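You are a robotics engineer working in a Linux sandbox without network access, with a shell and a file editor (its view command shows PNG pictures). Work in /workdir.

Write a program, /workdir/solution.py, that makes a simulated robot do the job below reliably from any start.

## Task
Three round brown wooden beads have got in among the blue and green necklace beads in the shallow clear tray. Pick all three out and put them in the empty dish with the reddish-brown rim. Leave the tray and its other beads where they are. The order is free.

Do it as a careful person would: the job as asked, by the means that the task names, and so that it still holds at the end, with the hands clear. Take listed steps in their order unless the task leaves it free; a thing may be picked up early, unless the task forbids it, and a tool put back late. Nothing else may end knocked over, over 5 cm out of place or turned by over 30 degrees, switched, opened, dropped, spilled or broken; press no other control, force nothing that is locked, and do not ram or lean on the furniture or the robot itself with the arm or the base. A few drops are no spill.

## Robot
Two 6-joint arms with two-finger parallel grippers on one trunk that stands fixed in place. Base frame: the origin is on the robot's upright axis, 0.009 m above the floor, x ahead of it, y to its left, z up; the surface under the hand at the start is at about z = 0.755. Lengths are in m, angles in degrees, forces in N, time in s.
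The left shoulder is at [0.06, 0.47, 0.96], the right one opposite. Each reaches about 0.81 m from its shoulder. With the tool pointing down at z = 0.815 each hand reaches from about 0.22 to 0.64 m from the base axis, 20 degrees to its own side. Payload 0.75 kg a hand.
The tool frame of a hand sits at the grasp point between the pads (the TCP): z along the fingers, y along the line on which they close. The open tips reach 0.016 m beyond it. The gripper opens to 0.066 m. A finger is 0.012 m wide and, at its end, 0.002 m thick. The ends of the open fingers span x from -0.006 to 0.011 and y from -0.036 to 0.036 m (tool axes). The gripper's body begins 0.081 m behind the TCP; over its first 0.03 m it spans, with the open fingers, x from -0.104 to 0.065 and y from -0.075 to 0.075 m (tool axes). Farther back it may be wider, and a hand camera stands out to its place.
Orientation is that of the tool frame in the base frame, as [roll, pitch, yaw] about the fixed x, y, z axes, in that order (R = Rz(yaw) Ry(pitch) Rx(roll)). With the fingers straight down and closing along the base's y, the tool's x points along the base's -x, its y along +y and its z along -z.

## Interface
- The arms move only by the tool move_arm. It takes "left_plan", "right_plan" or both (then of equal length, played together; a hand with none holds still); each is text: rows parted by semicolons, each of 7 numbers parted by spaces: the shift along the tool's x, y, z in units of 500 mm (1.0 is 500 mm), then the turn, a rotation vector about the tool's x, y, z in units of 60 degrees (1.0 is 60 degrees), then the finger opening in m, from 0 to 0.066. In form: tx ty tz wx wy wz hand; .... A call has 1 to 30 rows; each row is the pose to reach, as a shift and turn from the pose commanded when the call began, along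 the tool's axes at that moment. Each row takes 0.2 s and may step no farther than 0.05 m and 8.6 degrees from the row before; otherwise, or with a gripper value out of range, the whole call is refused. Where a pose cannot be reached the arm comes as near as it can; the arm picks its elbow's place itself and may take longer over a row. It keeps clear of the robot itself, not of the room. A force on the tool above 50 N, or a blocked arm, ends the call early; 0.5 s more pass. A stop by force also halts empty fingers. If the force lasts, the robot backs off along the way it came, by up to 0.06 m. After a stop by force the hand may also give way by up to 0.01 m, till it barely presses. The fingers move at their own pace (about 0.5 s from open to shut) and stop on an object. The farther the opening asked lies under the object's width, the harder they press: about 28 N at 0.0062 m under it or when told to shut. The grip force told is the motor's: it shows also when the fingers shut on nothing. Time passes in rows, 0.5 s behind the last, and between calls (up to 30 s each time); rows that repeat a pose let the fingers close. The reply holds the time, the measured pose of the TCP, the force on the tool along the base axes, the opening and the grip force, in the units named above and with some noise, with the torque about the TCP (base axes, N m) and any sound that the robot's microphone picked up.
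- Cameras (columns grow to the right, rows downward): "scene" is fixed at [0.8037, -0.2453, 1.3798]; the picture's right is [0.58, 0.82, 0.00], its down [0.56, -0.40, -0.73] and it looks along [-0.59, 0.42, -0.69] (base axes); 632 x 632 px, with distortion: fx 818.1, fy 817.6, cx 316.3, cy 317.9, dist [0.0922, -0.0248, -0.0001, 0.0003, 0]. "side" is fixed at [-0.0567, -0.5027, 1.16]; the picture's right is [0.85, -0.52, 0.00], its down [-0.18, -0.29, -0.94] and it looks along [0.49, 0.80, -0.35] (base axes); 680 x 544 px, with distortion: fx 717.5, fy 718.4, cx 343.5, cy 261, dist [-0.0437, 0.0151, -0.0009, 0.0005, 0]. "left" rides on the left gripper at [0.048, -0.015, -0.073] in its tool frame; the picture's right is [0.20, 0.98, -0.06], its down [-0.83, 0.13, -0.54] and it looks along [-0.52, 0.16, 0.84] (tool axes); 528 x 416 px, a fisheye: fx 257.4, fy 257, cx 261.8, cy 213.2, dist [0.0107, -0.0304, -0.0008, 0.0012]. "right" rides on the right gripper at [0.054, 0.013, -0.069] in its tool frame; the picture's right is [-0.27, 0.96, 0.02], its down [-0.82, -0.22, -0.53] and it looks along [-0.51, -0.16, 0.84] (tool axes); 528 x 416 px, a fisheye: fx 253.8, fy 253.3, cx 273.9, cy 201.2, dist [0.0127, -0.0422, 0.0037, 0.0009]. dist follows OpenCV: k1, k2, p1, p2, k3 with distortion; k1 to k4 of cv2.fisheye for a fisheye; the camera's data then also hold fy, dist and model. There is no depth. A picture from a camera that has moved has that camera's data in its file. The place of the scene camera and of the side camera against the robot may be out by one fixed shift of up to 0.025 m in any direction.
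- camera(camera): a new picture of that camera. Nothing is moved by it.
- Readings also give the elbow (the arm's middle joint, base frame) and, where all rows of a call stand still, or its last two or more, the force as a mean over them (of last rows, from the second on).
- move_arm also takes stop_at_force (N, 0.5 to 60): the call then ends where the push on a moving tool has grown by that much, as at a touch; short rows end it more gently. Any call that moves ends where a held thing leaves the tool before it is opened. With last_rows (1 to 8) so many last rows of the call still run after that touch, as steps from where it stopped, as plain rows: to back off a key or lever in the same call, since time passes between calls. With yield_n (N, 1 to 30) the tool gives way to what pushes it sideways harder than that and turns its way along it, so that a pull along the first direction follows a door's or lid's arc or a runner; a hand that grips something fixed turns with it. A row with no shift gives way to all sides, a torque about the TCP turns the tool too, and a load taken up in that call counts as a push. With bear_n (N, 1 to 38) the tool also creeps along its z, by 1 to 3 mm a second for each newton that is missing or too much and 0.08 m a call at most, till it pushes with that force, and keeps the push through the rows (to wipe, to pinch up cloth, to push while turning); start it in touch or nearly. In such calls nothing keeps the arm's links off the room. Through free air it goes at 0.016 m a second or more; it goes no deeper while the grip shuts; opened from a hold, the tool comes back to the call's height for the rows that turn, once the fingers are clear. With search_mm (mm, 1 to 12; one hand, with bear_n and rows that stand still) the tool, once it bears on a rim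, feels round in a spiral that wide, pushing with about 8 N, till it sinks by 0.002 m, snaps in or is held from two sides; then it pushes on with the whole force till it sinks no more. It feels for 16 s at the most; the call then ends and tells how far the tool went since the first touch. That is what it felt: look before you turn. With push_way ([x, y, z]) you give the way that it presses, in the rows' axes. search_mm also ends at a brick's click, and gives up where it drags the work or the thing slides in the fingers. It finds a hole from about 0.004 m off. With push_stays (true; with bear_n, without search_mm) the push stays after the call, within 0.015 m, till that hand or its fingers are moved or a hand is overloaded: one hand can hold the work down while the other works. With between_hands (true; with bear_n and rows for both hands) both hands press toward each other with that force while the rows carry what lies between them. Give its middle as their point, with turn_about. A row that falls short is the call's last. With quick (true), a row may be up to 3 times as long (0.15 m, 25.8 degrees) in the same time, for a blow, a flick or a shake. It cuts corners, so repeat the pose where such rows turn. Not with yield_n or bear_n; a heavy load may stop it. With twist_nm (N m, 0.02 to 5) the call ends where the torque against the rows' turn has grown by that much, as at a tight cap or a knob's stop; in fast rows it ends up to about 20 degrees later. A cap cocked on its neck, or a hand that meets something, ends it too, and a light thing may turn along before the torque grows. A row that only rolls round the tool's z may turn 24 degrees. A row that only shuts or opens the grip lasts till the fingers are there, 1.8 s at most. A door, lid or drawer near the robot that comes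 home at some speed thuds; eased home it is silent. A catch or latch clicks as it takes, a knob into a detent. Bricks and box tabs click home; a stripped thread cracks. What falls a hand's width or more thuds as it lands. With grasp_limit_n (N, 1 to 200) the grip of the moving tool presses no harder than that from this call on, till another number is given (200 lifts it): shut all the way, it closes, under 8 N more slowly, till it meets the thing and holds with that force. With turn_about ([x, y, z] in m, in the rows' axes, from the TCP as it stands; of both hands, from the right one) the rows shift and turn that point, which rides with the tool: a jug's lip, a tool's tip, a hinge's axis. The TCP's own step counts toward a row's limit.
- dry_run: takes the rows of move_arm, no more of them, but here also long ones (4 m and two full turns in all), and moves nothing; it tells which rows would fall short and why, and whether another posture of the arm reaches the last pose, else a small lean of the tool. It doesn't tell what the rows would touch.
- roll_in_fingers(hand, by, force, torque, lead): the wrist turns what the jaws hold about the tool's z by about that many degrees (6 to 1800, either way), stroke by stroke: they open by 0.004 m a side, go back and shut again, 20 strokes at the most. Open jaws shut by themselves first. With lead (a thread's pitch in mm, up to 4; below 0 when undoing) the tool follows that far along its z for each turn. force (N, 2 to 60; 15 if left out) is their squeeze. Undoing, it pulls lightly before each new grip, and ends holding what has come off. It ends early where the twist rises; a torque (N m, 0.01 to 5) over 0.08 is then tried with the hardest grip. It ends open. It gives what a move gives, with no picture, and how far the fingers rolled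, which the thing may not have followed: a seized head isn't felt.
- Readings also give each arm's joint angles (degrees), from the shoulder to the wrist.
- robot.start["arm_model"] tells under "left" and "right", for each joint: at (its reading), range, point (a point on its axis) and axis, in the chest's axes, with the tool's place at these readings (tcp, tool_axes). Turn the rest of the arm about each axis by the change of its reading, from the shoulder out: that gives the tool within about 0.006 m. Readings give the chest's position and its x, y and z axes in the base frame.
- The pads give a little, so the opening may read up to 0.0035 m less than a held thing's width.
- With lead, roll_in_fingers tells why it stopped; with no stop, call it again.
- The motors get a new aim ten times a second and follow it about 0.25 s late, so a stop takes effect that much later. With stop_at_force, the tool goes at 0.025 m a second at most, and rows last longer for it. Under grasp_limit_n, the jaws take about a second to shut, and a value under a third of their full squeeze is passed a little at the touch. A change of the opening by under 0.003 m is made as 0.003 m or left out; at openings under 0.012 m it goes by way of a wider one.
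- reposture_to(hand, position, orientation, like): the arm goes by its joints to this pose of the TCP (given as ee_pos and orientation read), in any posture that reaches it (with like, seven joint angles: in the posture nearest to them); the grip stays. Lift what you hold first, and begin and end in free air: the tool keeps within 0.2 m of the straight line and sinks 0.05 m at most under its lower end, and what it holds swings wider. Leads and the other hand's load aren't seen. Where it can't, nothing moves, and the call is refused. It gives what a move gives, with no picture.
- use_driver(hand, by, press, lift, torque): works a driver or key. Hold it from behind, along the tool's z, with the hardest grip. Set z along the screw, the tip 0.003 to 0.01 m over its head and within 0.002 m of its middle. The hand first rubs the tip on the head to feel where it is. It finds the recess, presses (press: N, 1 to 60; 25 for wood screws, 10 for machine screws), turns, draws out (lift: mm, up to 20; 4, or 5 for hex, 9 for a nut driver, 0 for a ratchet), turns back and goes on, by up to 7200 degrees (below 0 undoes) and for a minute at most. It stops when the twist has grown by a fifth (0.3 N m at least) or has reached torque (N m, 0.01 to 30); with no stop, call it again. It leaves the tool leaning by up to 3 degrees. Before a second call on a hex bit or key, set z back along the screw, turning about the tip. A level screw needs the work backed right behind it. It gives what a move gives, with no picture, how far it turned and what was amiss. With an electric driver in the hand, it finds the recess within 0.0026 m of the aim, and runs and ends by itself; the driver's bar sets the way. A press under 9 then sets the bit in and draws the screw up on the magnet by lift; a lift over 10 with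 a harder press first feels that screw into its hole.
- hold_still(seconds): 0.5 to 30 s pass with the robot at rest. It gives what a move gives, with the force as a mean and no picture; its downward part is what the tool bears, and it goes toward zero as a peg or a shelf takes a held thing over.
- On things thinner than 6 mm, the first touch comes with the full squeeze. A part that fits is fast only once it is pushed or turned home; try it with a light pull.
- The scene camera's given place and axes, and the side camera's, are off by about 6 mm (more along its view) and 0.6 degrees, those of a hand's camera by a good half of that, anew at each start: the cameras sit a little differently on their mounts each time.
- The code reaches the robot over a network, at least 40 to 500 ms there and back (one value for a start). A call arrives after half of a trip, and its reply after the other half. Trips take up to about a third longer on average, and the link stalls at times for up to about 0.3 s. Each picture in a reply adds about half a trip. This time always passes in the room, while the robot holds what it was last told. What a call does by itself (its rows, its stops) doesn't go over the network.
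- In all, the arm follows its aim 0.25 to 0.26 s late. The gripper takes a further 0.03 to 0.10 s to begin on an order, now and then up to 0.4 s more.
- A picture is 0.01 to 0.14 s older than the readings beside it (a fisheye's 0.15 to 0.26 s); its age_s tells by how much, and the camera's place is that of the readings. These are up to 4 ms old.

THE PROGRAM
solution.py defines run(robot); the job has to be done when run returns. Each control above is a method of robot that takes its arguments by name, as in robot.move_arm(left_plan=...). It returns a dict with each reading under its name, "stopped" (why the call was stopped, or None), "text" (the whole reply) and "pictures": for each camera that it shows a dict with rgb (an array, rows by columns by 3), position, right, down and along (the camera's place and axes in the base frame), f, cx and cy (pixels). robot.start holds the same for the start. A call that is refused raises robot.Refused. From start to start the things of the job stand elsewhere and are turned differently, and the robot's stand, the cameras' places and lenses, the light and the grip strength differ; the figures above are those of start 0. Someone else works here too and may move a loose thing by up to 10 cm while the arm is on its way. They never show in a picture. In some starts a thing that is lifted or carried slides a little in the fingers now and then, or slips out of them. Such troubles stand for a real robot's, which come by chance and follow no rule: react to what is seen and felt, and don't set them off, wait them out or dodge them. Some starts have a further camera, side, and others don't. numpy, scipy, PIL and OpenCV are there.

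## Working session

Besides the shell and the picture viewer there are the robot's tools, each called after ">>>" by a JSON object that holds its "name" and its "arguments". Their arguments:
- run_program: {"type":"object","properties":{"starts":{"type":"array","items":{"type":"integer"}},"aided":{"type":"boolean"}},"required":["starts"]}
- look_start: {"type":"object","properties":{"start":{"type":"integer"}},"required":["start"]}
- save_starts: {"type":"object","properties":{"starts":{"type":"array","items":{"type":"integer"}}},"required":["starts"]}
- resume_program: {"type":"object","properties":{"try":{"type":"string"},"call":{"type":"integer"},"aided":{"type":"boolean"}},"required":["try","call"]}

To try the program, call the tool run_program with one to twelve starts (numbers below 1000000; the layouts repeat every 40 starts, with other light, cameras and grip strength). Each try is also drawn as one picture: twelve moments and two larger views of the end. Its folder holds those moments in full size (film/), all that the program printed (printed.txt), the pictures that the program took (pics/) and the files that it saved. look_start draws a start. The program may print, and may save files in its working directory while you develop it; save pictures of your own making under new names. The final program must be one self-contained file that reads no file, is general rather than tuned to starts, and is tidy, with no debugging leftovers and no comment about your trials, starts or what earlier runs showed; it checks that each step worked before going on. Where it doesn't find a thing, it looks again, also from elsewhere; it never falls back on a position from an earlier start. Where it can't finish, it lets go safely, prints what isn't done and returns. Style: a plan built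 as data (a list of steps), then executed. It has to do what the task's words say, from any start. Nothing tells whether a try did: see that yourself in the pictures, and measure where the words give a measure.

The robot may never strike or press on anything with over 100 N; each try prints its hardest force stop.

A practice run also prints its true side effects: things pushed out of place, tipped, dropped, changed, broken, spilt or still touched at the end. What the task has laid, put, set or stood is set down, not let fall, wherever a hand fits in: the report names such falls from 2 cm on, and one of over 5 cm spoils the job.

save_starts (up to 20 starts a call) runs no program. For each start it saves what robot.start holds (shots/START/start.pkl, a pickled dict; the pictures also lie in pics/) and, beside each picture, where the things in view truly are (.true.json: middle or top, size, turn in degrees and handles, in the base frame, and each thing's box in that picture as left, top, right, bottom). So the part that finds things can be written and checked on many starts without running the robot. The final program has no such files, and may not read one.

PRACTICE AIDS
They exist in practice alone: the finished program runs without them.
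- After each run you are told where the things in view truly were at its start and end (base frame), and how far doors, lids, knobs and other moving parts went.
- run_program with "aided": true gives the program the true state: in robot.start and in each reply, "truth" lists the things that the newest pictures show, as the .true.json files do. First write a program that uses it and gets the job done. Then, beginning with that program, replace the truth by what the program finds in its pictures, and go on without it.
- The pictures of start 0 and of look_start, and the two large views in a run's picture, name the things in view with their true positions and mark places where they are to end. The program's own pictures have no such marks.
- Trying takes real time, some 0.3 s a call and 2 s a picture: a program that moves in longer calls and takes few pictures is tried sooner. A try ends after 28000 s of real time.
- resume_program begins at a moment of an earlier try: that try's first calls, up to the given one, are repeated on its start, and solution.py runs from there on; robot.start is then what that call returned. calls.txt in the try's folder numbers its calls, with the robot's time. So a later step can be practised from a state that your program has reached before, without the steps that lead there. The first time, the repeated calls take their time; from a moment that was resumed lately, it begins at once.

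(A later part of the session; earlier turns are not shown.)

>>> {"name": "run_program", "arguments": {"starts": [700007,700002,700035,700024,700028,700004,700030,700032,700014,700038,700018,700008]}}

```text
start 700007: the program ran to its end; ended at 300 s after 160 calls; force stops 0; side effects: none; picture: runs/024_start700007/film.png
truly, at the start (base frame, m): wooden bead middle [0.772, 0.266, 0.853], turned 93.0 degrees; sorting dish top [0.482, 0.067, 0.846], turned -92.0 degrees; wooden bead middle [0.729, 0.255, 0.853], turned -165.0 degrees; wooden bead middle [0.717, 0.286, 0.853], turned 109.0 degrees; bead tray middle [0.746, 0.261, 0.85], turned 92.0 degrees; sorting dish middle [0.482, 0.067, 0.856], turned -92.0 degrees; tare key of the scale middle [0.509, 0.574, 0.862], slid to -0.0 (shut 0.0, open 0.002); faceted bead middle [0.608, -0.053, 0.848], turned 38.0 degrees; speckled bead middle [0.608, -0.072, 0.849], turned 112.0 degrees; pearl bead middle [0.609, -0.063, 0.848], turned -100.0 degrees; pearl bead middle [0.61, -0.083, 0.848], turned 11.0 degrees; pearl bead middle [0.617, -0.059, 0.848], turned 122.0 degrees; pearl bead middle [0.616, -0.068, 0.848], turned -174.0 degrees; pearl bead middle [0.618, -0.05, 0.848], turned 75.0 degrees; pearl bead middle [0.617, -0.078, 0.848], turned 149.0 degrees; pearl bead middle [0.618, -0.086, 0.848], turned -63.0 degrees
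truly, at the end (base frame, m): wooden bead middle [0.501, 0.042, 0.856], turned 29.0 degrees; sorting dish top [0.485, 0.071, 0.846], turned -92.0 degrees; wooden bead middle [0.461, 0.093, 0.856], turned 173.0 degrees; wooden bead middle [0.494, 0.082, 0.856], turned 55.0 degrees; bead tray middle [0.745, 0.261, 0.85], turned 93.0 degrees; tare key of the scale middle [0.509, 0.574, 0.862], slid to -0.0 (shut 0.0, open 0.002); power key of the scale middle [0.502, 0.649, 0.862], slid to -0.0 (shut 0.0, open 0.002); bead scale middle [0.554, 0.616, 0.854], turned -84.0 degrees
truly, parts that move: tare key of the scale slides from 0 (shut) to 2 (open) mm: -0 at the start, -0 to -0 on the way, -0 at the end; power key of the scale slides from 0 (shut) to 2 (open) mm: -0 at the start, -0 to -0 on the way, -0 at the end
Done: all three wooden beads lie in the dish.

start 700002: the program ran to its end; ended at 254 s after 147 calls; force stops 0; side effects: none; picture: runs/024_start700002/film.png
truly, at the start (base frame, m): wooden bead middle [0.509, 0.017, 0.735], turned -122.0 degrees; sorting dish top [0.346, -0.179, 0.729], turned 43.0 degrees; wooden bead middle [0.54, 0.037, 0.735], turned 103.0 degrees; wooden bead middle [0.547, -0.011, 0.735], turned 147.0 degrees; bead tray middle [0.532, 0.014, 0.732], turned -105.0 degrees; sorting dish middle [0.346, -0.179, 0.737], turned 43.0 degrees; large pearl bead middle [0.452, 0.172, 0.735], turned 12.0 degrees; large pearl bead middle [0.451, 0.183, 0.735], turned 49.0 degrees; large pearl bead middle [0.464, 0.157, 0.735], turned 49.0 degrees; large pearl bead middle [0.463, 0.168, 0.735], turned 123.0 degrees; large pearl bead middle [0.461, 0.179, 0.735], turned -89.0 degrees; pearl bead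 middle [0.441, -0.258, 0.73], turned -50.0 degrees; speckled bead middle [0.449, -0.253, 0.731], turned 51.0 degrees; crystal bead middle [0.452, -0.242, 0.73], turned -60.0 degrees; small crystal bead middle [0.446, -0.246, 0.729], turned 14.0 degrees; large pearl bead middle [0.459, 0.19, 0.735], turned -25.0 degrees
truly, at the end (base frame, m): wooden bead middle [0.364, -0.166, 0.738], turned -72.0 degrees; sorting dish top [0.351, -0.175, 0.729], turned 44.0 degrees; wooden bead middle [0.336, -0.18, 0.738], turned 126.0 degrees; wooden bead middle [0.364, -0.188, 0.738], turned -152.0 degrees; bead tray middle [0.534, 0.016, 0.732], turned -105.0 degrees; lid middle [0.531, 0.573, 0.907], turned -52.0 degrees; tare key of the scale middle [0.445, 0.385, 0.743], slid to -0.0 (shut 0.0, open 0.001); bottle of distilled water middle [0.531, 0.573, 0.818], turned -52.0 degrees; power key of the scale middle [0.489, 0.435, 0.743], slid to -0.0 (shut 0.0, open 0.001); tweezers middle [0.454, -0.412, 0.73], turned 18.0 degrees; leaf of the tweezers middle [0.447, -0.409, 0.73], turned to -0.0 degrees (shut 0.0, open 5.0); chain-nose pliers middle [0.501, -0.504, 0.73], turned -47.0 degrees; bead scale middle [0.5, 0.381, 0.736], turned -131.0 degrees; arm of the pliers middle [0.509, -0.475, 0.73], turned to -0.0 degrees (shut 0.0, open 30.0); small crystal bead middle [0.467, -0.306, 0.729], turned -97.0 degrees; faceted bead middle [0.44, -0.278, 0.731], turned -23.0 degrees
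truly, parts that move: leaf of the tweezers turns from 0 (shut) to 5 (open) degrees: -0 at the start, -0 to -0 on the way, -0 at the end; arm of the pliers turns from 0 (shut) to 30 (open) degrees: -0 at the start, -0 to -0 on the way, -0 at the end; tare key of the scale slides from 0 (shut) to 1 (open) mm: -0 at the start, -0 to -0 on the way, -0 at the end; power key of the scale slides from 0 (shut) to 1 (open) mm: -0 at the start, -0 to -0 on the way, -0 at the end
Done: all three wooden beads lie in the dish.

start 700035: the program ran to its end; ended at 290 s after 149 calls; force stops 0; side effects: none; picture: runs/024_start700035/film.png
truly, at the start (base frame, m): wooden bead middle [0.567, 0.074, 0.753], turned -97.0 degrees; sorting dish top [0.334, -0.184, 0.747], turned 113.0 degrees; wooden bead middle [0.585, 0.035, 0.753], turned -122.0 degrees; wooden bead middle [0.551, 0.022, 0.753], turned 38.0 degrees; bead tray middle [0.576, 0.05, 0.751], turned -167.0 degrees; sorting dish middle [0.334, -0.184, 0.756], turned 113.0 degrees; small crystal bead middle [0.502, -0.103, 0.746], turned 36.0 degrees; small crystal bead middle [0.506, -0.107, 0.746], turned 61.0 degrees; beading line middle [0.497, -0.088, 0.745]; pearl bead middle [0.512, -0.112, 0.747], turned 18.0 degrees; crystal bead middle [0.517, -0.119, 0.747], turned 52.0 degrees; pearl bead middle [0.524, -0.124, 0.747], turned 68.0 degrees; oval bead middle [0.527, -0.17, 0.749], turned -6.0 degrees; flower pendant middle [0.519, -0.193, 0.748], turned -92.0 degrees; faceted bead middle [0.531, -0.159, 0.749], turned -20.0 degrees; faceted bead middle [0.533, -0.149, 0.749], turned -15.0 degrees
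truly, at the end (base frame, m): wooden bead middle [0.327, -0.168, 0.756], turned -87.0 degrees; sorting dish top [0.334, -0.187, 0.747], turned 113.0 degrees; wooden bead middle [0.322, -0.2, 0.755], turned -129.0 degrees; wooden bead middle [0.343, -0.184, 0.755], turned 59.0 degrees; bead tray middle [0.576, 0.05, 0.751], turned -167.0 degrees; power key of the scale middle [0.428, 0.406, 0.763], slid to -0.0 (shut 0.0, open 0.002); leaf of the tweezers middle [0.455, -0.497, 0.748], turned to -0.0 degrees (shut 0.0, open 5.0); tweezers middle [0.464, -0.497, 0.748], turned 40.0 degrees; tare key of the scale middle [0.457, 0.338, 0.763], slid to -0.0 (shut 0.0, open 0.002); bead scale middle [0.487, 0.391, 0.755], turned -67.0 degrees; arm of the pliers middle [0.51, -0.563, 0.747], turned to 0.0 degrees (shut 0.0, open 30.0); pearl bead middle [0.506, -0.358, 0.749], turned -20.0 degrees; small crystal bead middle [0.502, -0.351, 0.747], turned 155.0 degrees; speckled bead middle [0.51, -0.348, 0.749], turned 81.0 degrees; oval bead middle [0.522, -0.366, 0.751], turned -30.0 degrees; small crystal bead middle [0.503, -0.343, 0.747], turned 44.0 degrees
truly, parts that move: leaf of the tweezers turns from 0 (shut) to 5 (open) degrees: -0 at the start, -0 to -0 on the way, -0 at the end; arm of the pliers turns from 0 (shut) to 30 (open) degrees: 0 at the start, 0 to 0 on the way, 0 at the end; power key of the scale slides from 0 (shut) to 2 (open) mm: -0 at the start, -0 to -0 on the way, -0 at the end; tare key of the scale slides from 0 (shut) to 2 (open) mm: -0 at the start, -0 to -0 on the way, -0 at the end
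Done: all three wooden beads lie in the dish.

start 700024: the program ran to its end; ended at 300 s after 158 calls; force stops 0; side effects: none; picture: runs/024_start700024/film.png
truly, at the start (base frame, m): wooden bead middle [0.466, 0.123, 0.699], turned -43.0 degrees; sorting dish top [0.297, -0.168, 0.693], turned 177.0 degrees; wooden bead middle [0.459, 0.075, 0.699], turned -138.0 degrees; wooden bead middle [0.429, 0.089, 0.699], turned -158.0 degrees; bead tray middle [0.464, 0.099, 0.697], turned 166.0 degrees; sorting dish middle [0.297, -0.168, 0.701], turned 177.0 degrees; beading line middle [0.507, -0.038, 0.692]; flower pendant middle [0.538, -0.13, 0.694], turned -89.0 degrees; small crystal bead middle [0.517, -0.048, 0.693], turned 40.0 degrees; small crystal bead middle [0.52, -0.052, 0.693], turned 53.0 degrees; oval bead middle [0.544, -0.109, 0.695], turned -2.0 degrees; pearl bead middle [0.527, -0.057, 0.694], turned 63.0 degrees; crystal bead middle [0.532, -0.063, 0.694], turned 50.0 degrees; faceted bead middle [0.546, -0.098, 0.695], turned -17.0 degrees; faceted bead middle [0.497, -0.236, 0.695], turned 40.0 degrees; pearl bead middle [0.538, -0.066, 0.693], turned 69.0 degrees
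truly, at the end (base frame, m): wooden bead middle [0.306, -0.168, 0.702], turned 25.0 degrees; sorting dish top [0.3, -0.164, 0.693], turned 176.0 degrees; wooden bead middle [0.281, -0.187, 0.702], turned -82.0 degrees; wooden bead middle [0.292, -0.157, 0.701], turned 167.0 degrees; bead tray middle [0.464, 0.099, 0.697], turned 166.0 degrees; power key of the scale middle [0.438, 0.447, 0.708], slid to -0.0 (shut 0.0, open 0.001); tare key of the scale middle [0.414, 0.383, 0.708], slid to -0.0 (shut 0.0, open 0.001); tweezers middle [0.465, -0.378, 0.694], turned -24.0 degrees; leaf of the tweezers middle [0.461, -0.371, 0.694], turned to -0.0 degrees (shut 0.0, open 5.0); bead scale middle [0.467, 0.399, 0.7], turned -111.0 degrees; lid middle [0.578, 0.68, 0.856], turned -105.0 degrees; arm of the pliers middle [0.526, -0.422, 0.694], turned to -0.0 degrees (shut 0.0, open 30.0); chain-nose pliers middle [0.557, -0.424, 0.694], turned 54.0 degrees; speckled bead middle [0.498, -0.254, 0.696], turned 114.0 degrees; faceted bead middle [0.517, -0.273, 0.695], turned 40.0 degrees; oval bead middle [0.516, -0.262, 0.697], turned 3.0 degrees
truly, parts that move: leaf of the tweezers turns from 0 (shut) to 5 (open) degrees: -0 at the start, -0 to -0 on the way, -0 at the end; arm of the pliers turns from 0 (shut) to 30 (open) degrees: -0 at the start, -0 to -0 on the way, -0 at the end; power key of the scale slides from 0 (shut) to 1 (open) mm: -0 at the start, -0 to -0 on the way, -0 at the end; tare key of the scale slides from 0 (shut) to 1 (open) mm: -0 at the start, -0 to -0 on the way, -0 at the end
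Done: all three wooden beads lie in the dish.

start 700028: the program ran to its end; ended at 314 s after 165 calls; force stops 0; side effects: none; picture: runs/024_start700028/film.png
truly, at the start (base frame, m): wooden bead middle [0.48, -0.093, 0.8], turned -115.0 degrees; sorting dish top [0.562, 0.1, 0.794], turned -96.0 degrees; wooden bead middle [0.444, -0.112, 0.8], turned 52.0 degrees; wooden bead middle [0.435, -0.091, 0.8], turned 56.0 degrees; bead tray middle [0.455, -0.1, 0.797], turned 119.0 degrees; speckled bead middle [0.456, -0.055, 0.795], turned 50.0 degrees; pearl bead middle [0.465, -0.055, 0.795], turned 111.0 degrees; crystal bead middle [0.447, -0.068, 0.795], turned 115.0 degrees; small crystal bead middle [0.442, -0.074, 0.793], turned 149.0 degrees; speckled bead middle [0.464, -0.064, 0.795], turned 20.0 degrees; sorting dish middle [0.562, 0.1, 0.803], turned -96.0 degrees; small crystal bead middle [0.462, -0.079, 0.793], turned 108.0 degrees; small crystal bead middle [0.452, -0.087, 0.793], turned 123.0 degrees; large pearl bead middle [0.529, 0.247, 0.799], turned 29.0 degrees; small crystal bead middle [0.46, -0.09, 0.793], turned 109.0 degrees; large pearl bead middle [0.523, 0.266, 0.799], turned -8.0 degrees
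truly, at the end (base frame, m): wooden bead middle [0.541, 0.116, 0.803], turned -178.0 degrees; sorting dish top [0.557, 0.096, 0.794], turned -93.0 degrees; wooden bead middle [0.566, 0.106, 0.802], turned -111.0 degrees; wooden bead middle [0.553, 0.077, 0.803], turned 119.0 degrees; bead tray middle [0.458, -0.102, 0.797], turned 119.0 degrees; power key of the scale middle [0.488, 0.427, 0.808], slid to -0.0 (shut 0.0, open 0.001); tare key of the scale middle [0.504, 0.359, 0.808], slid to -0.0 (shut 0.0, open 0.001); bead scale middle [0.54, 0.403, 0.8], turned -77.0 degrees; leaf of the tweezers middle [0.544, -0.435, 0.794], turned to -0.0 degrees (shut 0.0, open 5.0); tweezers middle [0.553, -0.434, 0.794], turned 43.0 degrees; large pearl bead middle [0.525, 0.278, 0.799], turned 29.0 degrees; large pearl bead middle [0.536, 0.282, 0.799], turned -45.0 degrees; large pearl bead middle [0.523, 0.266, 0.799], turned -8.0 degrees; large pearl bead middle [0.534, 0.27, 0.799], turned -109.0 degrees; large pearl bead middle [0.547, 0.285, 0.799], turned 66.0 degrees; large pearl bead middle [0.545, 0.274, 0.799], turned -8.0 degrees
truly, parts that move: power key of the scale slides from 0 (shut) to 1 (open) mm: -0 at the start, -0 to -0 on the way, -0 at the end; tare key of the scale slides from 0 (shut) to 1 (open) mm: -0 at the start, -0 to -0 on the way, -0 at the end; leaf of the tweezers turns from 0 (shut) to 5 (open) degrees: -0 at the start, -0 to -0 on the way, -0 at the end
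Done: all three wooden beads lie in the dish.

start 700004: the program ran to its end; ended at 714 s after 401 calls; force stops 0; side effects: bead turq was pushed out of place; bead turq was pushed out of place; sorting dish was pushed out of place; bead blue was pushed out of place; bead tray was to be left alone; picture: runs/024_start700004/film.png
truly, at the start (base frame, m): wooden bead middle [0.667, 0.123, 0.796], turned 11.0 degrees; sorting dish top [0.458, -0.067, 0.789], turned 42.0 degrees; wooden bead middle [0.651, 0.081, 0.796], turned 130.0 degrees; wooden bead middle [0.632, 0.097, 0.796], turned 130.0 degrees; bead tray middle [0.656, 0.099, 0.793], turned 147.0 degrees; sorting dish middle [0.458, -0.067, 0.798], turned 42.0 degrees; large pearl bead middle [0.564, 0.26, 0.795], turned 0.0 degrees; large pearl bead middle [0.572, 0.269, 0.795], turned 74.0 degrees; large pearl bead middle [0.568, 0.282, 0.795], turned -37.0 degrees; pearl dish middle [0.578, 0.272, 0.798], turned -111.0 degrees; large pearl bead middle [0.588, 0.255, 0.795], turned 148.0 degrees; large pearl bead middle [0.585, 0.267, 0.795], turned -175.0 degrees; large pearl bead middle [0.581, 0.28, 0.795], turned -138.0 degrees; large pearl bead middle [0.576, 0.292, 0.795], turned 0.0 degrees; large pearl bead middle [0.598, 0.265, 0.795], turned -74.0 degrees; large pearl bead middle [0.593, 0.277, 0.795], turned -37.0 degrees
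truly, at the end (base frame, m): wooden bead middle [0.669, 0.122, 0.795], turned 16.0 degrees; sorting dish top [0.404, -0.095, 0.789], turned 55.0 degrees; wooden bead middle [0.425, -0.088, 0.798], turned 155.0 degrees; wooden bead middle [0.404, -0.119, 0.798], turned 160.0 degrees; bead tray middle [0.664, 0.094, 0.793], turned 158.0 degrees; power key of the scale middle [0.564, 0.52, 0.805], slid to -0.0 (shut 0.0, open 0.002); tare key of the scale middle [0.62, 0.467, 0.805], slid to -0.0 (shut 0.0, open 0.002)
truly, parts that move: power key of the scale slides from 0 (shut) to 2 (open) mm: -0 at the start, -0 to -0 on the way, -0 at the end; tare key of the scale slides from 0 (shut) to 2 (open) mm: -0 at the start, -0 to -0 on the way, -0 at the end
lower: the dish's floor is not where it should be
lower: the dish's floor is not where it should be
lower: the dish's floor is not where it should be
lower: the dish's floor is not where it should be
lower: the dish's floor is not where it should be
lower: the dish's floor is not where it should be
lower: the dish's floor is not where it should be
lower: the dish's floor is not where it should be
lower: the dish's floor is not where it should be
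lower: the dish's floor is not where it should be
lower: the dish's floor is not where it should be
lower: the dish's floor is not where it should be
lower: the dish's floor is not where it should be
lower: the dish's floor is not where it should be
lower: the dish's floor is not where it should be
lower: the dish's floor is not where it should be
Not done: 1 of the wooden beads are not in the dish.

start 700030: the program ran to its end; ended at 323 s after 187 calls; force stops 0; side effects: none; picture: runs/024_start700030/film.png
truly, at the start (base frame, m): wooden bead middle [0.619, 0.087, 0.862], turned -55.0 degrees; sorting dish top [0.471, 0.036, 0.856], turned 138.0 degrees; wooden bead middle [0.639, 0.126, 0.862], turned 50.0 degrees; wooden bead middle [0.667, 0.113, 0.862], turned -45.0 degrees; bead tray middle [0.633, 0.109, 0.859], turned -38.0 degrees; large pearl bead middle [0.545, 0.268, 0.862], turned 10.0 degrees; large pearl bead middle [0.546, 0.289, 0.862], turned -27.0 degrees; large pearl bead middle [0.552, 0.278, 0.862], turned 84.0 degrees; large pearl bead middle [0.552, 0.3, 0.862], turned 10.0 degrees; pearl dish middle [0.557, 0.281, 0.866], turned -101.0 degrees; large pearl bead middle [0.558, 0.289, 0.862], turned -128.0 degrees; large pearl bead middle [0.565, 0.278, 0.862], turned -165.0 degrees; large pearl bead middle [0.565, 0.3, 0.862], turned -64.0 degrees; large pearl bead middle [0.57, 0.266, 0.862], turned 158.0 degrees; sorting dish middle [0.471, 0.036, 0.866], turned 138.0 degrees; large pearl bead middle [0.571, 0.289, 0.862], turned -27.0 degrees
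truly, at the end (base frame, m): wooden bead middle [0.485, 0.044, 0.866], turned -142.0 degrees; sorting dish top [0.474, 0.034, 0.856], turned 139.0 degrees; wooden bead middle [0.492, 0.016, 0.866], turned 9.0 degrees; wooden bead middle [0.463, 0.053, 0.865], turned -153.0 degrees; bead tray middle [0.633, 0.109, 0.859], turned -38.0 degrees; tare key of the scale middle [0.573, 0.485, 0.871], slid to -0.0 (shut 0.0, open 0.002); lid middle [0.559, 0.796, 1.046], turned -63.0 degrees; large pearl bead middle [0.552, 0.3, 0.862], turned 10.0 degrees; power key of the scale middle [0.607, 0.552, 0.871], slid to -0.0 (shut 0.0, open 0.002); large pearl bead middle [0.546, 0.289, 0.862], turned -27.0 degrees; large pearl bead middle [0.565, 0.3, 0.862], turned -64.0 degrees; large pearl bead middle [0.558, 0.289, 0.862], turned -128.0 degrees; large pearl bead middle [0.552, 0.278, 0.862], turned 84.0 degrees; large pearl bead middle [0.545, 0.268, 0.862], turned 10.0 degrees; pearl dish middle [0.557, 0.281, 0.866], turned -101.0 degrees; large pearl bead middle [0.577, 0.3, 0.862], turned 47.0 degrees
truly, parts that move: tare key of the scale slides from 0 (shut) to 2 (open) mm: -0 at the start, -0 to -0 on the way, -0 at the end; power key of the scale slides from 0 (shut) to 2 (open) mm: -0 at the start, -0 to -0 on the way, -0 at the end
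close in: the fingers do not settle on the bead
Done: all three wooden beads lie in the dish.

start 700032: the program ran to its end; ended at 284 s after 159 calls; force stops 0; side effects: none; picture: runs/024_start700032/film.png
truly, at the start (base frame, m): wooden bead middle [0.688, 0.213, 0.783], turned 179.0 degrees; sorting dish top [0.524, -0.128, 0.777], turned 166.0 degrees; wooden bead middle [0.708, 0.174, 0.783], turned -178.0 degrees; wooden bead middle [0.671, 0.157, 0.783], turned -73.0 degrees; bead tray middle [0.698, 0.189, 0.781], turned -164.0 degrees; sorting dish middle [0.524, -0.128, 0.786], turned 166.0 degrees; large pearl bead middle [0.583, 0.274, 0.783], turned -8.0 degrees; large pearl bead middle [0.593, 0.282, 0.783], turned 66.0 degrees; large pearl bead middle [0.59, 0.294, 0.783], turned -45.0 degrees; large pearl bead middle [0.605, 0.265, 0.783], turned 140.0 degrees; pearl dish middle [0.598, 0.283, 0.786], turned -119.0 degrees; large pearl bead middle [0.604, 0.278, 0.783], turned 177.0 degrees; large pearl bead middle [0.602, 0.29, 0.783], turned -146.0 degrees; large pearl bead middle [0.599, 0.302, 0.783], turned -8.0 degrees; large pearl bead middle [0.616, 0.273, 0.783], turned -82.0 degrees; large pearl bead middle [0.614, 0.286, 0.783], turned -45.0 degrees
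truly, at the end (base frame, m): wooden bead middle [0.507, -0.065, 0.786], turned -148.0 degrees; sorting dish top [0.517, -0.099, 0.777], turned 163.0 degrees; wooden bead middle [0.48, -0.091, 0.786], turned -170.0 degrees; wooden bead middle [0.507, -0.106, 0.786], turned -100.0 degrees; bead tray middle [0.699, 0.188, 0.781], turned -164.0 degrees; power key of the scale middle [0.517, 0.515, 0.793], slid to -0.0 (shut 0.0, open 0.002); tare key of the scale middle [0.538, 0.444, 0.793], slid to -0.0 (shut 0.0, open 0.002); bead scale middle [0.574, 0.493, 0.785], turned -74.0 degrees
truly, parts that move: power key of the scale slides from 0 (shut) to 2 (open) mm: -0 at the start, -0 to -0 on the way, -0 at the end; tare key of the scale slides from 0 (shut) to 2 (open) mm: -0 at the start, -0 to -0 on the way, -0 at the end
Done: all three wooden beads lie in the dish.

start 700014: the program ran to its end; ended at 291 s after 170 calls; force stops 0; side effects: none; picture: runs/024_start700014/film.png
truly, at the start (base frame, m): wooden bead middle [0.501, 0.095, 0.768], turned -164.0 degrees; sorting dish top [0.326, -0.183, 0.762], turned 88.0 degrees; wooden bead middle [0.487, 0.052, 0.768], turned 133.0 degrees; wooden bead middle [0.467, 0.067, 0.768], turned 133.0 degrees; bead tray middle [0.491, 0.07, 0.766], turned 150.0 degrees; sorting dish middle [0.326, -0.183, 0.771], turned 88.0 degrees; crystal bead middle [0.467, 0.136, 0.762], turned -145.0 degrees; speckled bead middle [0.466, 0.112, 0.765], turned 80.0 degrees; crystal bead middle [0.465, 0.095, 0.763], turned 146.0 degrees; pearl bead middle [0.475, 0.118, 0.764], turned 139.0 degrees; small crystal bead middle [0.464, 0.087, 0.762], turned -180.0 degrees; speckled bead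 middle [0.479, 0.109, 0.765], turned 50.0 degrees; small crystal bead middle [0.485, 0.093, 0.762], turned 139.0 degrees; small crystal bead middle [0.481, 0.08, 0.762], turned 154.0 degrees; small crystal bead middle [0.489, 0.082, 0.762], turned 139.0 degrees; small crystal bead middle [0.495, 0.073, 0.762], turned 135.0 degrees
truly, at the end (base frame, m): wooden bead middle [0.306, -0.199, 0.771], turned 86.0 degrees; sorting dish top [0.328, -0.178, 0.762], turned 88.0 degrees; wooden bead middle [0.322, -0.167, 0.771], turned 150.0 degrees; wooden bead middle [0.345, -0.188, 0.771], turned 44.0 degrees; bead tray middle [0.49, 0.07, 0.766], turned 150.0 degrees; tare key of the scale middle [0.426, 0.46, 0.778], slid to -0.0 (shut 0.0, open 0.002); power key of the scale middle [0.441, 0.535, 0.778], slid to -0.0 (shut 0.0, open 0.002); tweezers middle [0.434, -0.441, 0.763], turned -51.0 degrees; leaf of the tweezers middle [0.434, -0.433, 0.763], turned to -0.0 degrees (shut 0.0, open 5.0); bead scale middle [0.483, 0.487, 0.77], turned -102.0 degrees; arm of the pliers middle [0.474, -0.55, 0.762], turned to 0.0 degrees (shut 0.0, open 30.0); pearl bead middle [0.457, -0.364, 0.764], turned -110.0 degrees; faceted bead middle [0.419, -0.321, 0.764], turned -36.0 degrees; oval bead middle [0.431, -0.317, 0.766], turned -73.0 degrees; chain-nose pliers middle [0.49, -0.578, 0.762], turned -3.0 degrees; bead box middle [0.447, -0.327, 0.772], turned -110.0 degrees
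truly, parts that move: leaf of the tweezers turns from 0 (shut) to 5 (open) degrees: -0 at the start, -0 to -0 on the way, -0 at the end; arm of the pliers turns from 0 (shut) to 30 (open) degrees: 0 at the start, 0 to 0 on the way, 0 at the end; tare key of the scale slides from 0 (shut) to 2 (open) mm: -0 at the start, -0 to -0 on the way, -0 at the end; power key of the scale slides from 0 (shut) to 2 (open) mm: -0 at the start, -0 to -0 on the way, -0 at the end
Done: all three wooden beads lie in the dish.

start 700038: the program ran to its end; ended at 313 s after 163 calls; force stops 0; side effects: none; picture: runs/024_start700038/film.png
truly, at the start (base frame, m): wooden bead middle [0.323, -0.077, 0.76], turned 87.0 degrees; sorting dish top [0.636, 0.069, 0.754], turned -100.0 degrees; wooden bead middle [0.325, -0.039, 0.76], turned -57.0 degrees; wooden bead middle [0.345, -0.046, 0.76], turned -154.0 degrees; bead tray middle [0.326, -0.054, 0.757], turned -14.0 degrees; speckled bead middle [0.356, -0.084, 0.756], turned -83.0 degrees; speckled bead middle [0.345, -0.084, 0.756], turned -113.0 degrees; crystal bead middle [0.353, -0.069, 0.756], turned -18.0 degrees; faceted bead middle [0.289, -0.07, 0.756], turned 8.0 degrees; small crystal bead middle [0.32, -0.052, 0.754], turned 16.0 degrees; faceted bead middle [0.527, -0.232, 0.756], turned -10.0 degrees; oval bead middle [0.52, -0.263, 0.758], turned -47.0 degrees; small crystal bead middle [0.312, -0.035, 0.754], turned -14.0 degrees; speckled bead middle [0.53, -0.258, 0.756], turned 27.0 degrees; bead box middle [0.536, -0.265, 0.764], turned -84.0 degrees; flower pendant middle [0.547, -0.128, 0.755], turned -105.0 degrees
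truly, at the end (base frame, m): wooden bead middle [0.643, 0.05, 0.763], turned 169.0 degrees; sorting dish top [0.632, 0.072, 0.754], turned -100.0 degrees; wooden bead middle [0.626, 0.08, 0.763], turned -14.0 degrees; wooden bead middle [0.648, 0.079, 0.763], turned 173.0 degrees; bead tray middle [0.326, -0.054, 0.757], turned -14.0 degrees; lid middle [0.564, 0.616, 0.927], turned -29.0 degrees; power key of the scale middle [0.449, 0.447, 0.768], slid to -0.0 (shut 0.0, open 0.001); tare key of the scale middle [0.472, 0.384, 0.768], slid to -0.0 (shut 0.0, open 0.001); leaf of the tweezers middle [0.465, -0.409, 0.756], turned to -0.0 degrees (shut 0.0, open 5.0); tweezers middle [0.473, -0.409, 0.756], turned 36.0 degrees; chain-nose pliers middle [0.495, -0.506, 0.755], turned -38.0 degrees; arm of the pliers middle [0.498, -0.478, 0.754], turned to 0.0 degrees (shut 0.0, open 30.0); bead scale middle [0.502, 0.43, 0.761], turned -70.0 degrees; bottle of distilled water middle [0.564, 0.616, 0.841], turned -29.0 degrees; large pearl bead middle [0.49, 0.257, 0.76], turned 4.0 degrees; large pearl bead middle [0.483, 0.248, 0.76], turned -33.0 degrees
truly, parts that move: leaf of the tweezers turns from 0 (shut) to 5 (open) degrees: -0 at the start, -0 to -0 on the way, -0 at the end; power key of the scale slides from 0 (shut) to 1 (open) mm: -0 at the start, -0 to -0 on the way, -0 at the end; tare key of the scale slides from 0 (shut) to 1 (open) mm: -0 at the start, -0 to -0 on the way, -0 at the end; arm of the pliers turns from 0 (shut) to 30 (open) degrees: 0 at the start, 0 to 0 on the way, 0 at the end
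Done: all three wooden beads lie in the dish.

start 700018: the program ran to its end; ended at 276 s after 151 calls; force stops 0; side effects: none; picture: runs/024_start700018/film.png
truly, at the start (base frame, m): wooden bead middle [0.446, 0.046, 0.735], turned 63.0 degrees; sorting dish top [0.279, -0.179, 0.729], turned -13.0 degrees; wooden bead middle [0.428, 0.09, 0.735], turned -141.0 degrees; wooden bead middle [0.473, 0.074, 0.735], turned -159.0 degrees; bead tray middle [0.452, 0.069, 0.732], turned -23.0 degrees; faceted bead middle [0.425, -0.24, 0.731], turned -53.0 degrees; bead box middle [0.407, -0.254, 0.739], turned -53.0 degrees; pearl bead middle [0.401, -0.234, 0.73], turned 31.0 degrees; crystal bead middle [0.432, -0.253, 0.73], turned -53.0 degrees; pearl bead middle [0.401, -0.242, 0.73], turned -43.0 degrees; pearl bead middle [0.406, -0.248, 0.73], turned 95.0 degrees; pearl bead middle [0.392, -0.232, 0.73], turned 58.0 degrees; speckled bead middle [0.399, -0.252, 0.731], turned 58.0 degrees; crystal bead middle [0.393, -0.244, 0.73], turned 95.0 degrees; pearl bead middle [0.439, -0.265, 0.73], turned -53.0 degrees; faceted bead middle [0.382, -0.231, 0.731], turned 21.0 degrees
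truly, at the end (base frame, m): wooden bead middle [0.284, -0.175, 0.738], turned 134.0 degrees; sorting dish top [0.28, -0.166, 0.729], turned -13.0 degrees; wooden bead middle [0.269, -0.193, 0.738], turned -176.0 degrees; wooden bead middle [0.257, -0.17, 0.738], turned 167.0 degrees; bead tray middle [0.452, 0.072, 0.732], turned -23.0 degrees; lid middle [0.546, 0.586, 0.89], turned -38.0 degrees; power key of the scale middle [0.4, 0.415, 0.743], slid to -0.0 (shut 0.0, open 0.001); chain-nose pliers middle [0.391, -0.464, 0.729], turned -47.0 degrees; tweezers middle [0.349, -0.383, 0.73], turned -26.0 degrees; arm of the pliers middle [0.398, -0.439, 0.729], turned to 0.0 degrees (shut 0.0, open 30.0); leaf of the tweezers middle [0.345, -0.376, 0.73], turned to -0.0 degrees (shut 0.0, open 5.0); tare key of the scale middle [0.399, 0.347, 0.743], slid to -0.0 (shut 0.0, open 0.001); bead scale middle [0.443, 0.381, 0.736], turned -90.0 degrees; bottle of distilled water middle [0.546, 0.586, 0.81], turned -38.0 degrees; faceted bead middle [0.389, -0.272, 0.731], turned 21.0 degrees; polishing cloth middle [0.4, -0.663, 0.727], its own corners [[0.321, -0.584, 0.731], [0.317, -0.745, 0.726], [0.483, -0.746, 0.728], [0.482, -0.579, 0.726]], 96% lying open
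truly, parts that move: arm of the pliers turns from 0 (shut) to 30 (open) degrees: 0 at the start, 0 to 0 on the way, 0 at the end; leaf of the tweezers turns from 0 (shut) to 5 (open) degrees: -0 at the start, -0 to -0 on the way, -0 at the end; power key of the scale slides from 0 (shut) to 1 (open) mm: -0 at the start, -0 to -0 on the way, -0 at the end; tare key of the scale slides from 0 (shut) to 1 (open) mm: -0 at the start, -0 to -0 on the way, -0 at the end
Done: all three wooden beads lie in the dish.

start 700008: the program ran to its end; ended at 270 s after 149 calls; force stops 0; side effects: none; picture: runs/024_start700008/film.png
truly, at the start (base frame, m): wooden bead middle [0.514, 0.004, 0.704], turned 24.0 degrees; sorting dish top [0.318, -0.139, 0.699], turned 108.0 degrees; wooden bead middle [0.483, 0.028, 0.704], turned 24.0 degrees; wooden bead middle [0.501, 0.04, 0.704], turned 24.0 degrees; bead tray middle [0.496, 0.02, 0.702], turned 40.0 degrees; oval bead middle [0.505, -0.334, 0.703], turned -90.0 degrees; speckled bead middle [0.515, -0.338, 0.701], turned -16.0 degrees; bead box middle [0.515, -0.347, 0.708], turned -127.0 degrees; faceted bead middle [0.533, -0.36, 0.701], turned -127.0 degrees; crystal bead middle [0.523, -0.37, 0.7], turned -127.0 degrees; pearl bead middle [0.514, -0.381, 0.7], turned -127.0 degrees; flower pendant middle [0.514, -0.14, 0.699], turned -85.0 degrees; sealed spool of beading line middle [0.596, -0.238, 0.703], turned -173.0 degrees; sorting dish middle [0.318, -0.139, 0.707], turned 108.0 degrees; oval bead middle [0.518, -0.119, 0.7], turned 2.0 degrees; faceted bead middle [0.52, -0.108, 0.7], turned -13.0 degrees
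truly, at the end (base frame, m): wooden bead middle [0.326, -0.163, 0.707], turned 23.0 degrees; sorting dish top [0.317, -0.138, 0.699], turned 108.0 degrees; wooden bead middle [0.312, -0.125, 0.707], turned -28.0 degrees; wooden bead middle [0.312, -0.15, 0.707], turned -25.0 degrees; bead tray middle [0.496, 0.02, 0.702], turned 40.0 degrees; power key of the scale middle [0.33, 0.405, 0.713], slid to -0.0 (shut 0.0, open 0.001); bead scale middle [0.384, 0.395, 0.706], turned -63.0 degrees; tare key of the scale middle [0.36, 0.345, 0.713], slid to -0.0 (shut 0.0, open 0.001); large pearl bead middle [0.405, 0.278, 0.704], turned -67.0 degrees; large pearl bead middle [0.415, 0.282, 0.704], turned -30.0 degrees; large pearl bead middle [0.392, 0.264, 0.704], turned -30.0 degrees; large pearl bead middle [0.403, 0.267, 0.704], turned 44.0 degrees; large pearl bead middle [0.414, 0.271, 0.704], turned -168.0 degrees; large pearl bead middle [0.424, 0.275, 0.704], turned -104.0 degrees; pearl dish middle [0.408, 0.266, 0.707], turned -141.0 degrees; leaf of the tweezers middle [0.536, -0.418, 0.7], turned to -0.0 degrees (shut 0.0, open 5.0)
truly, parts that move: leaf of the tweezers turns from 0 (shut) to 5 (open) degrees: -0 at the start, -0 to -0 on the way, -0 at the end; arm of the pliers turns from 0 (shut) to 30 (open) degrees: 0 at the start, 0 to 0 on the way, 0 at the end; power key of the scale slides from 0 (shut) to 1 (open) mm: -0 at the start, -0 to -0 on the way, -0 at the end; tare key of the scale slides from 0 (shut) to 1 (open) mm: -0 at the start, -0 to -0 on the way, -0 at the end
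Done: all three wooden beads lie in the dish.
```

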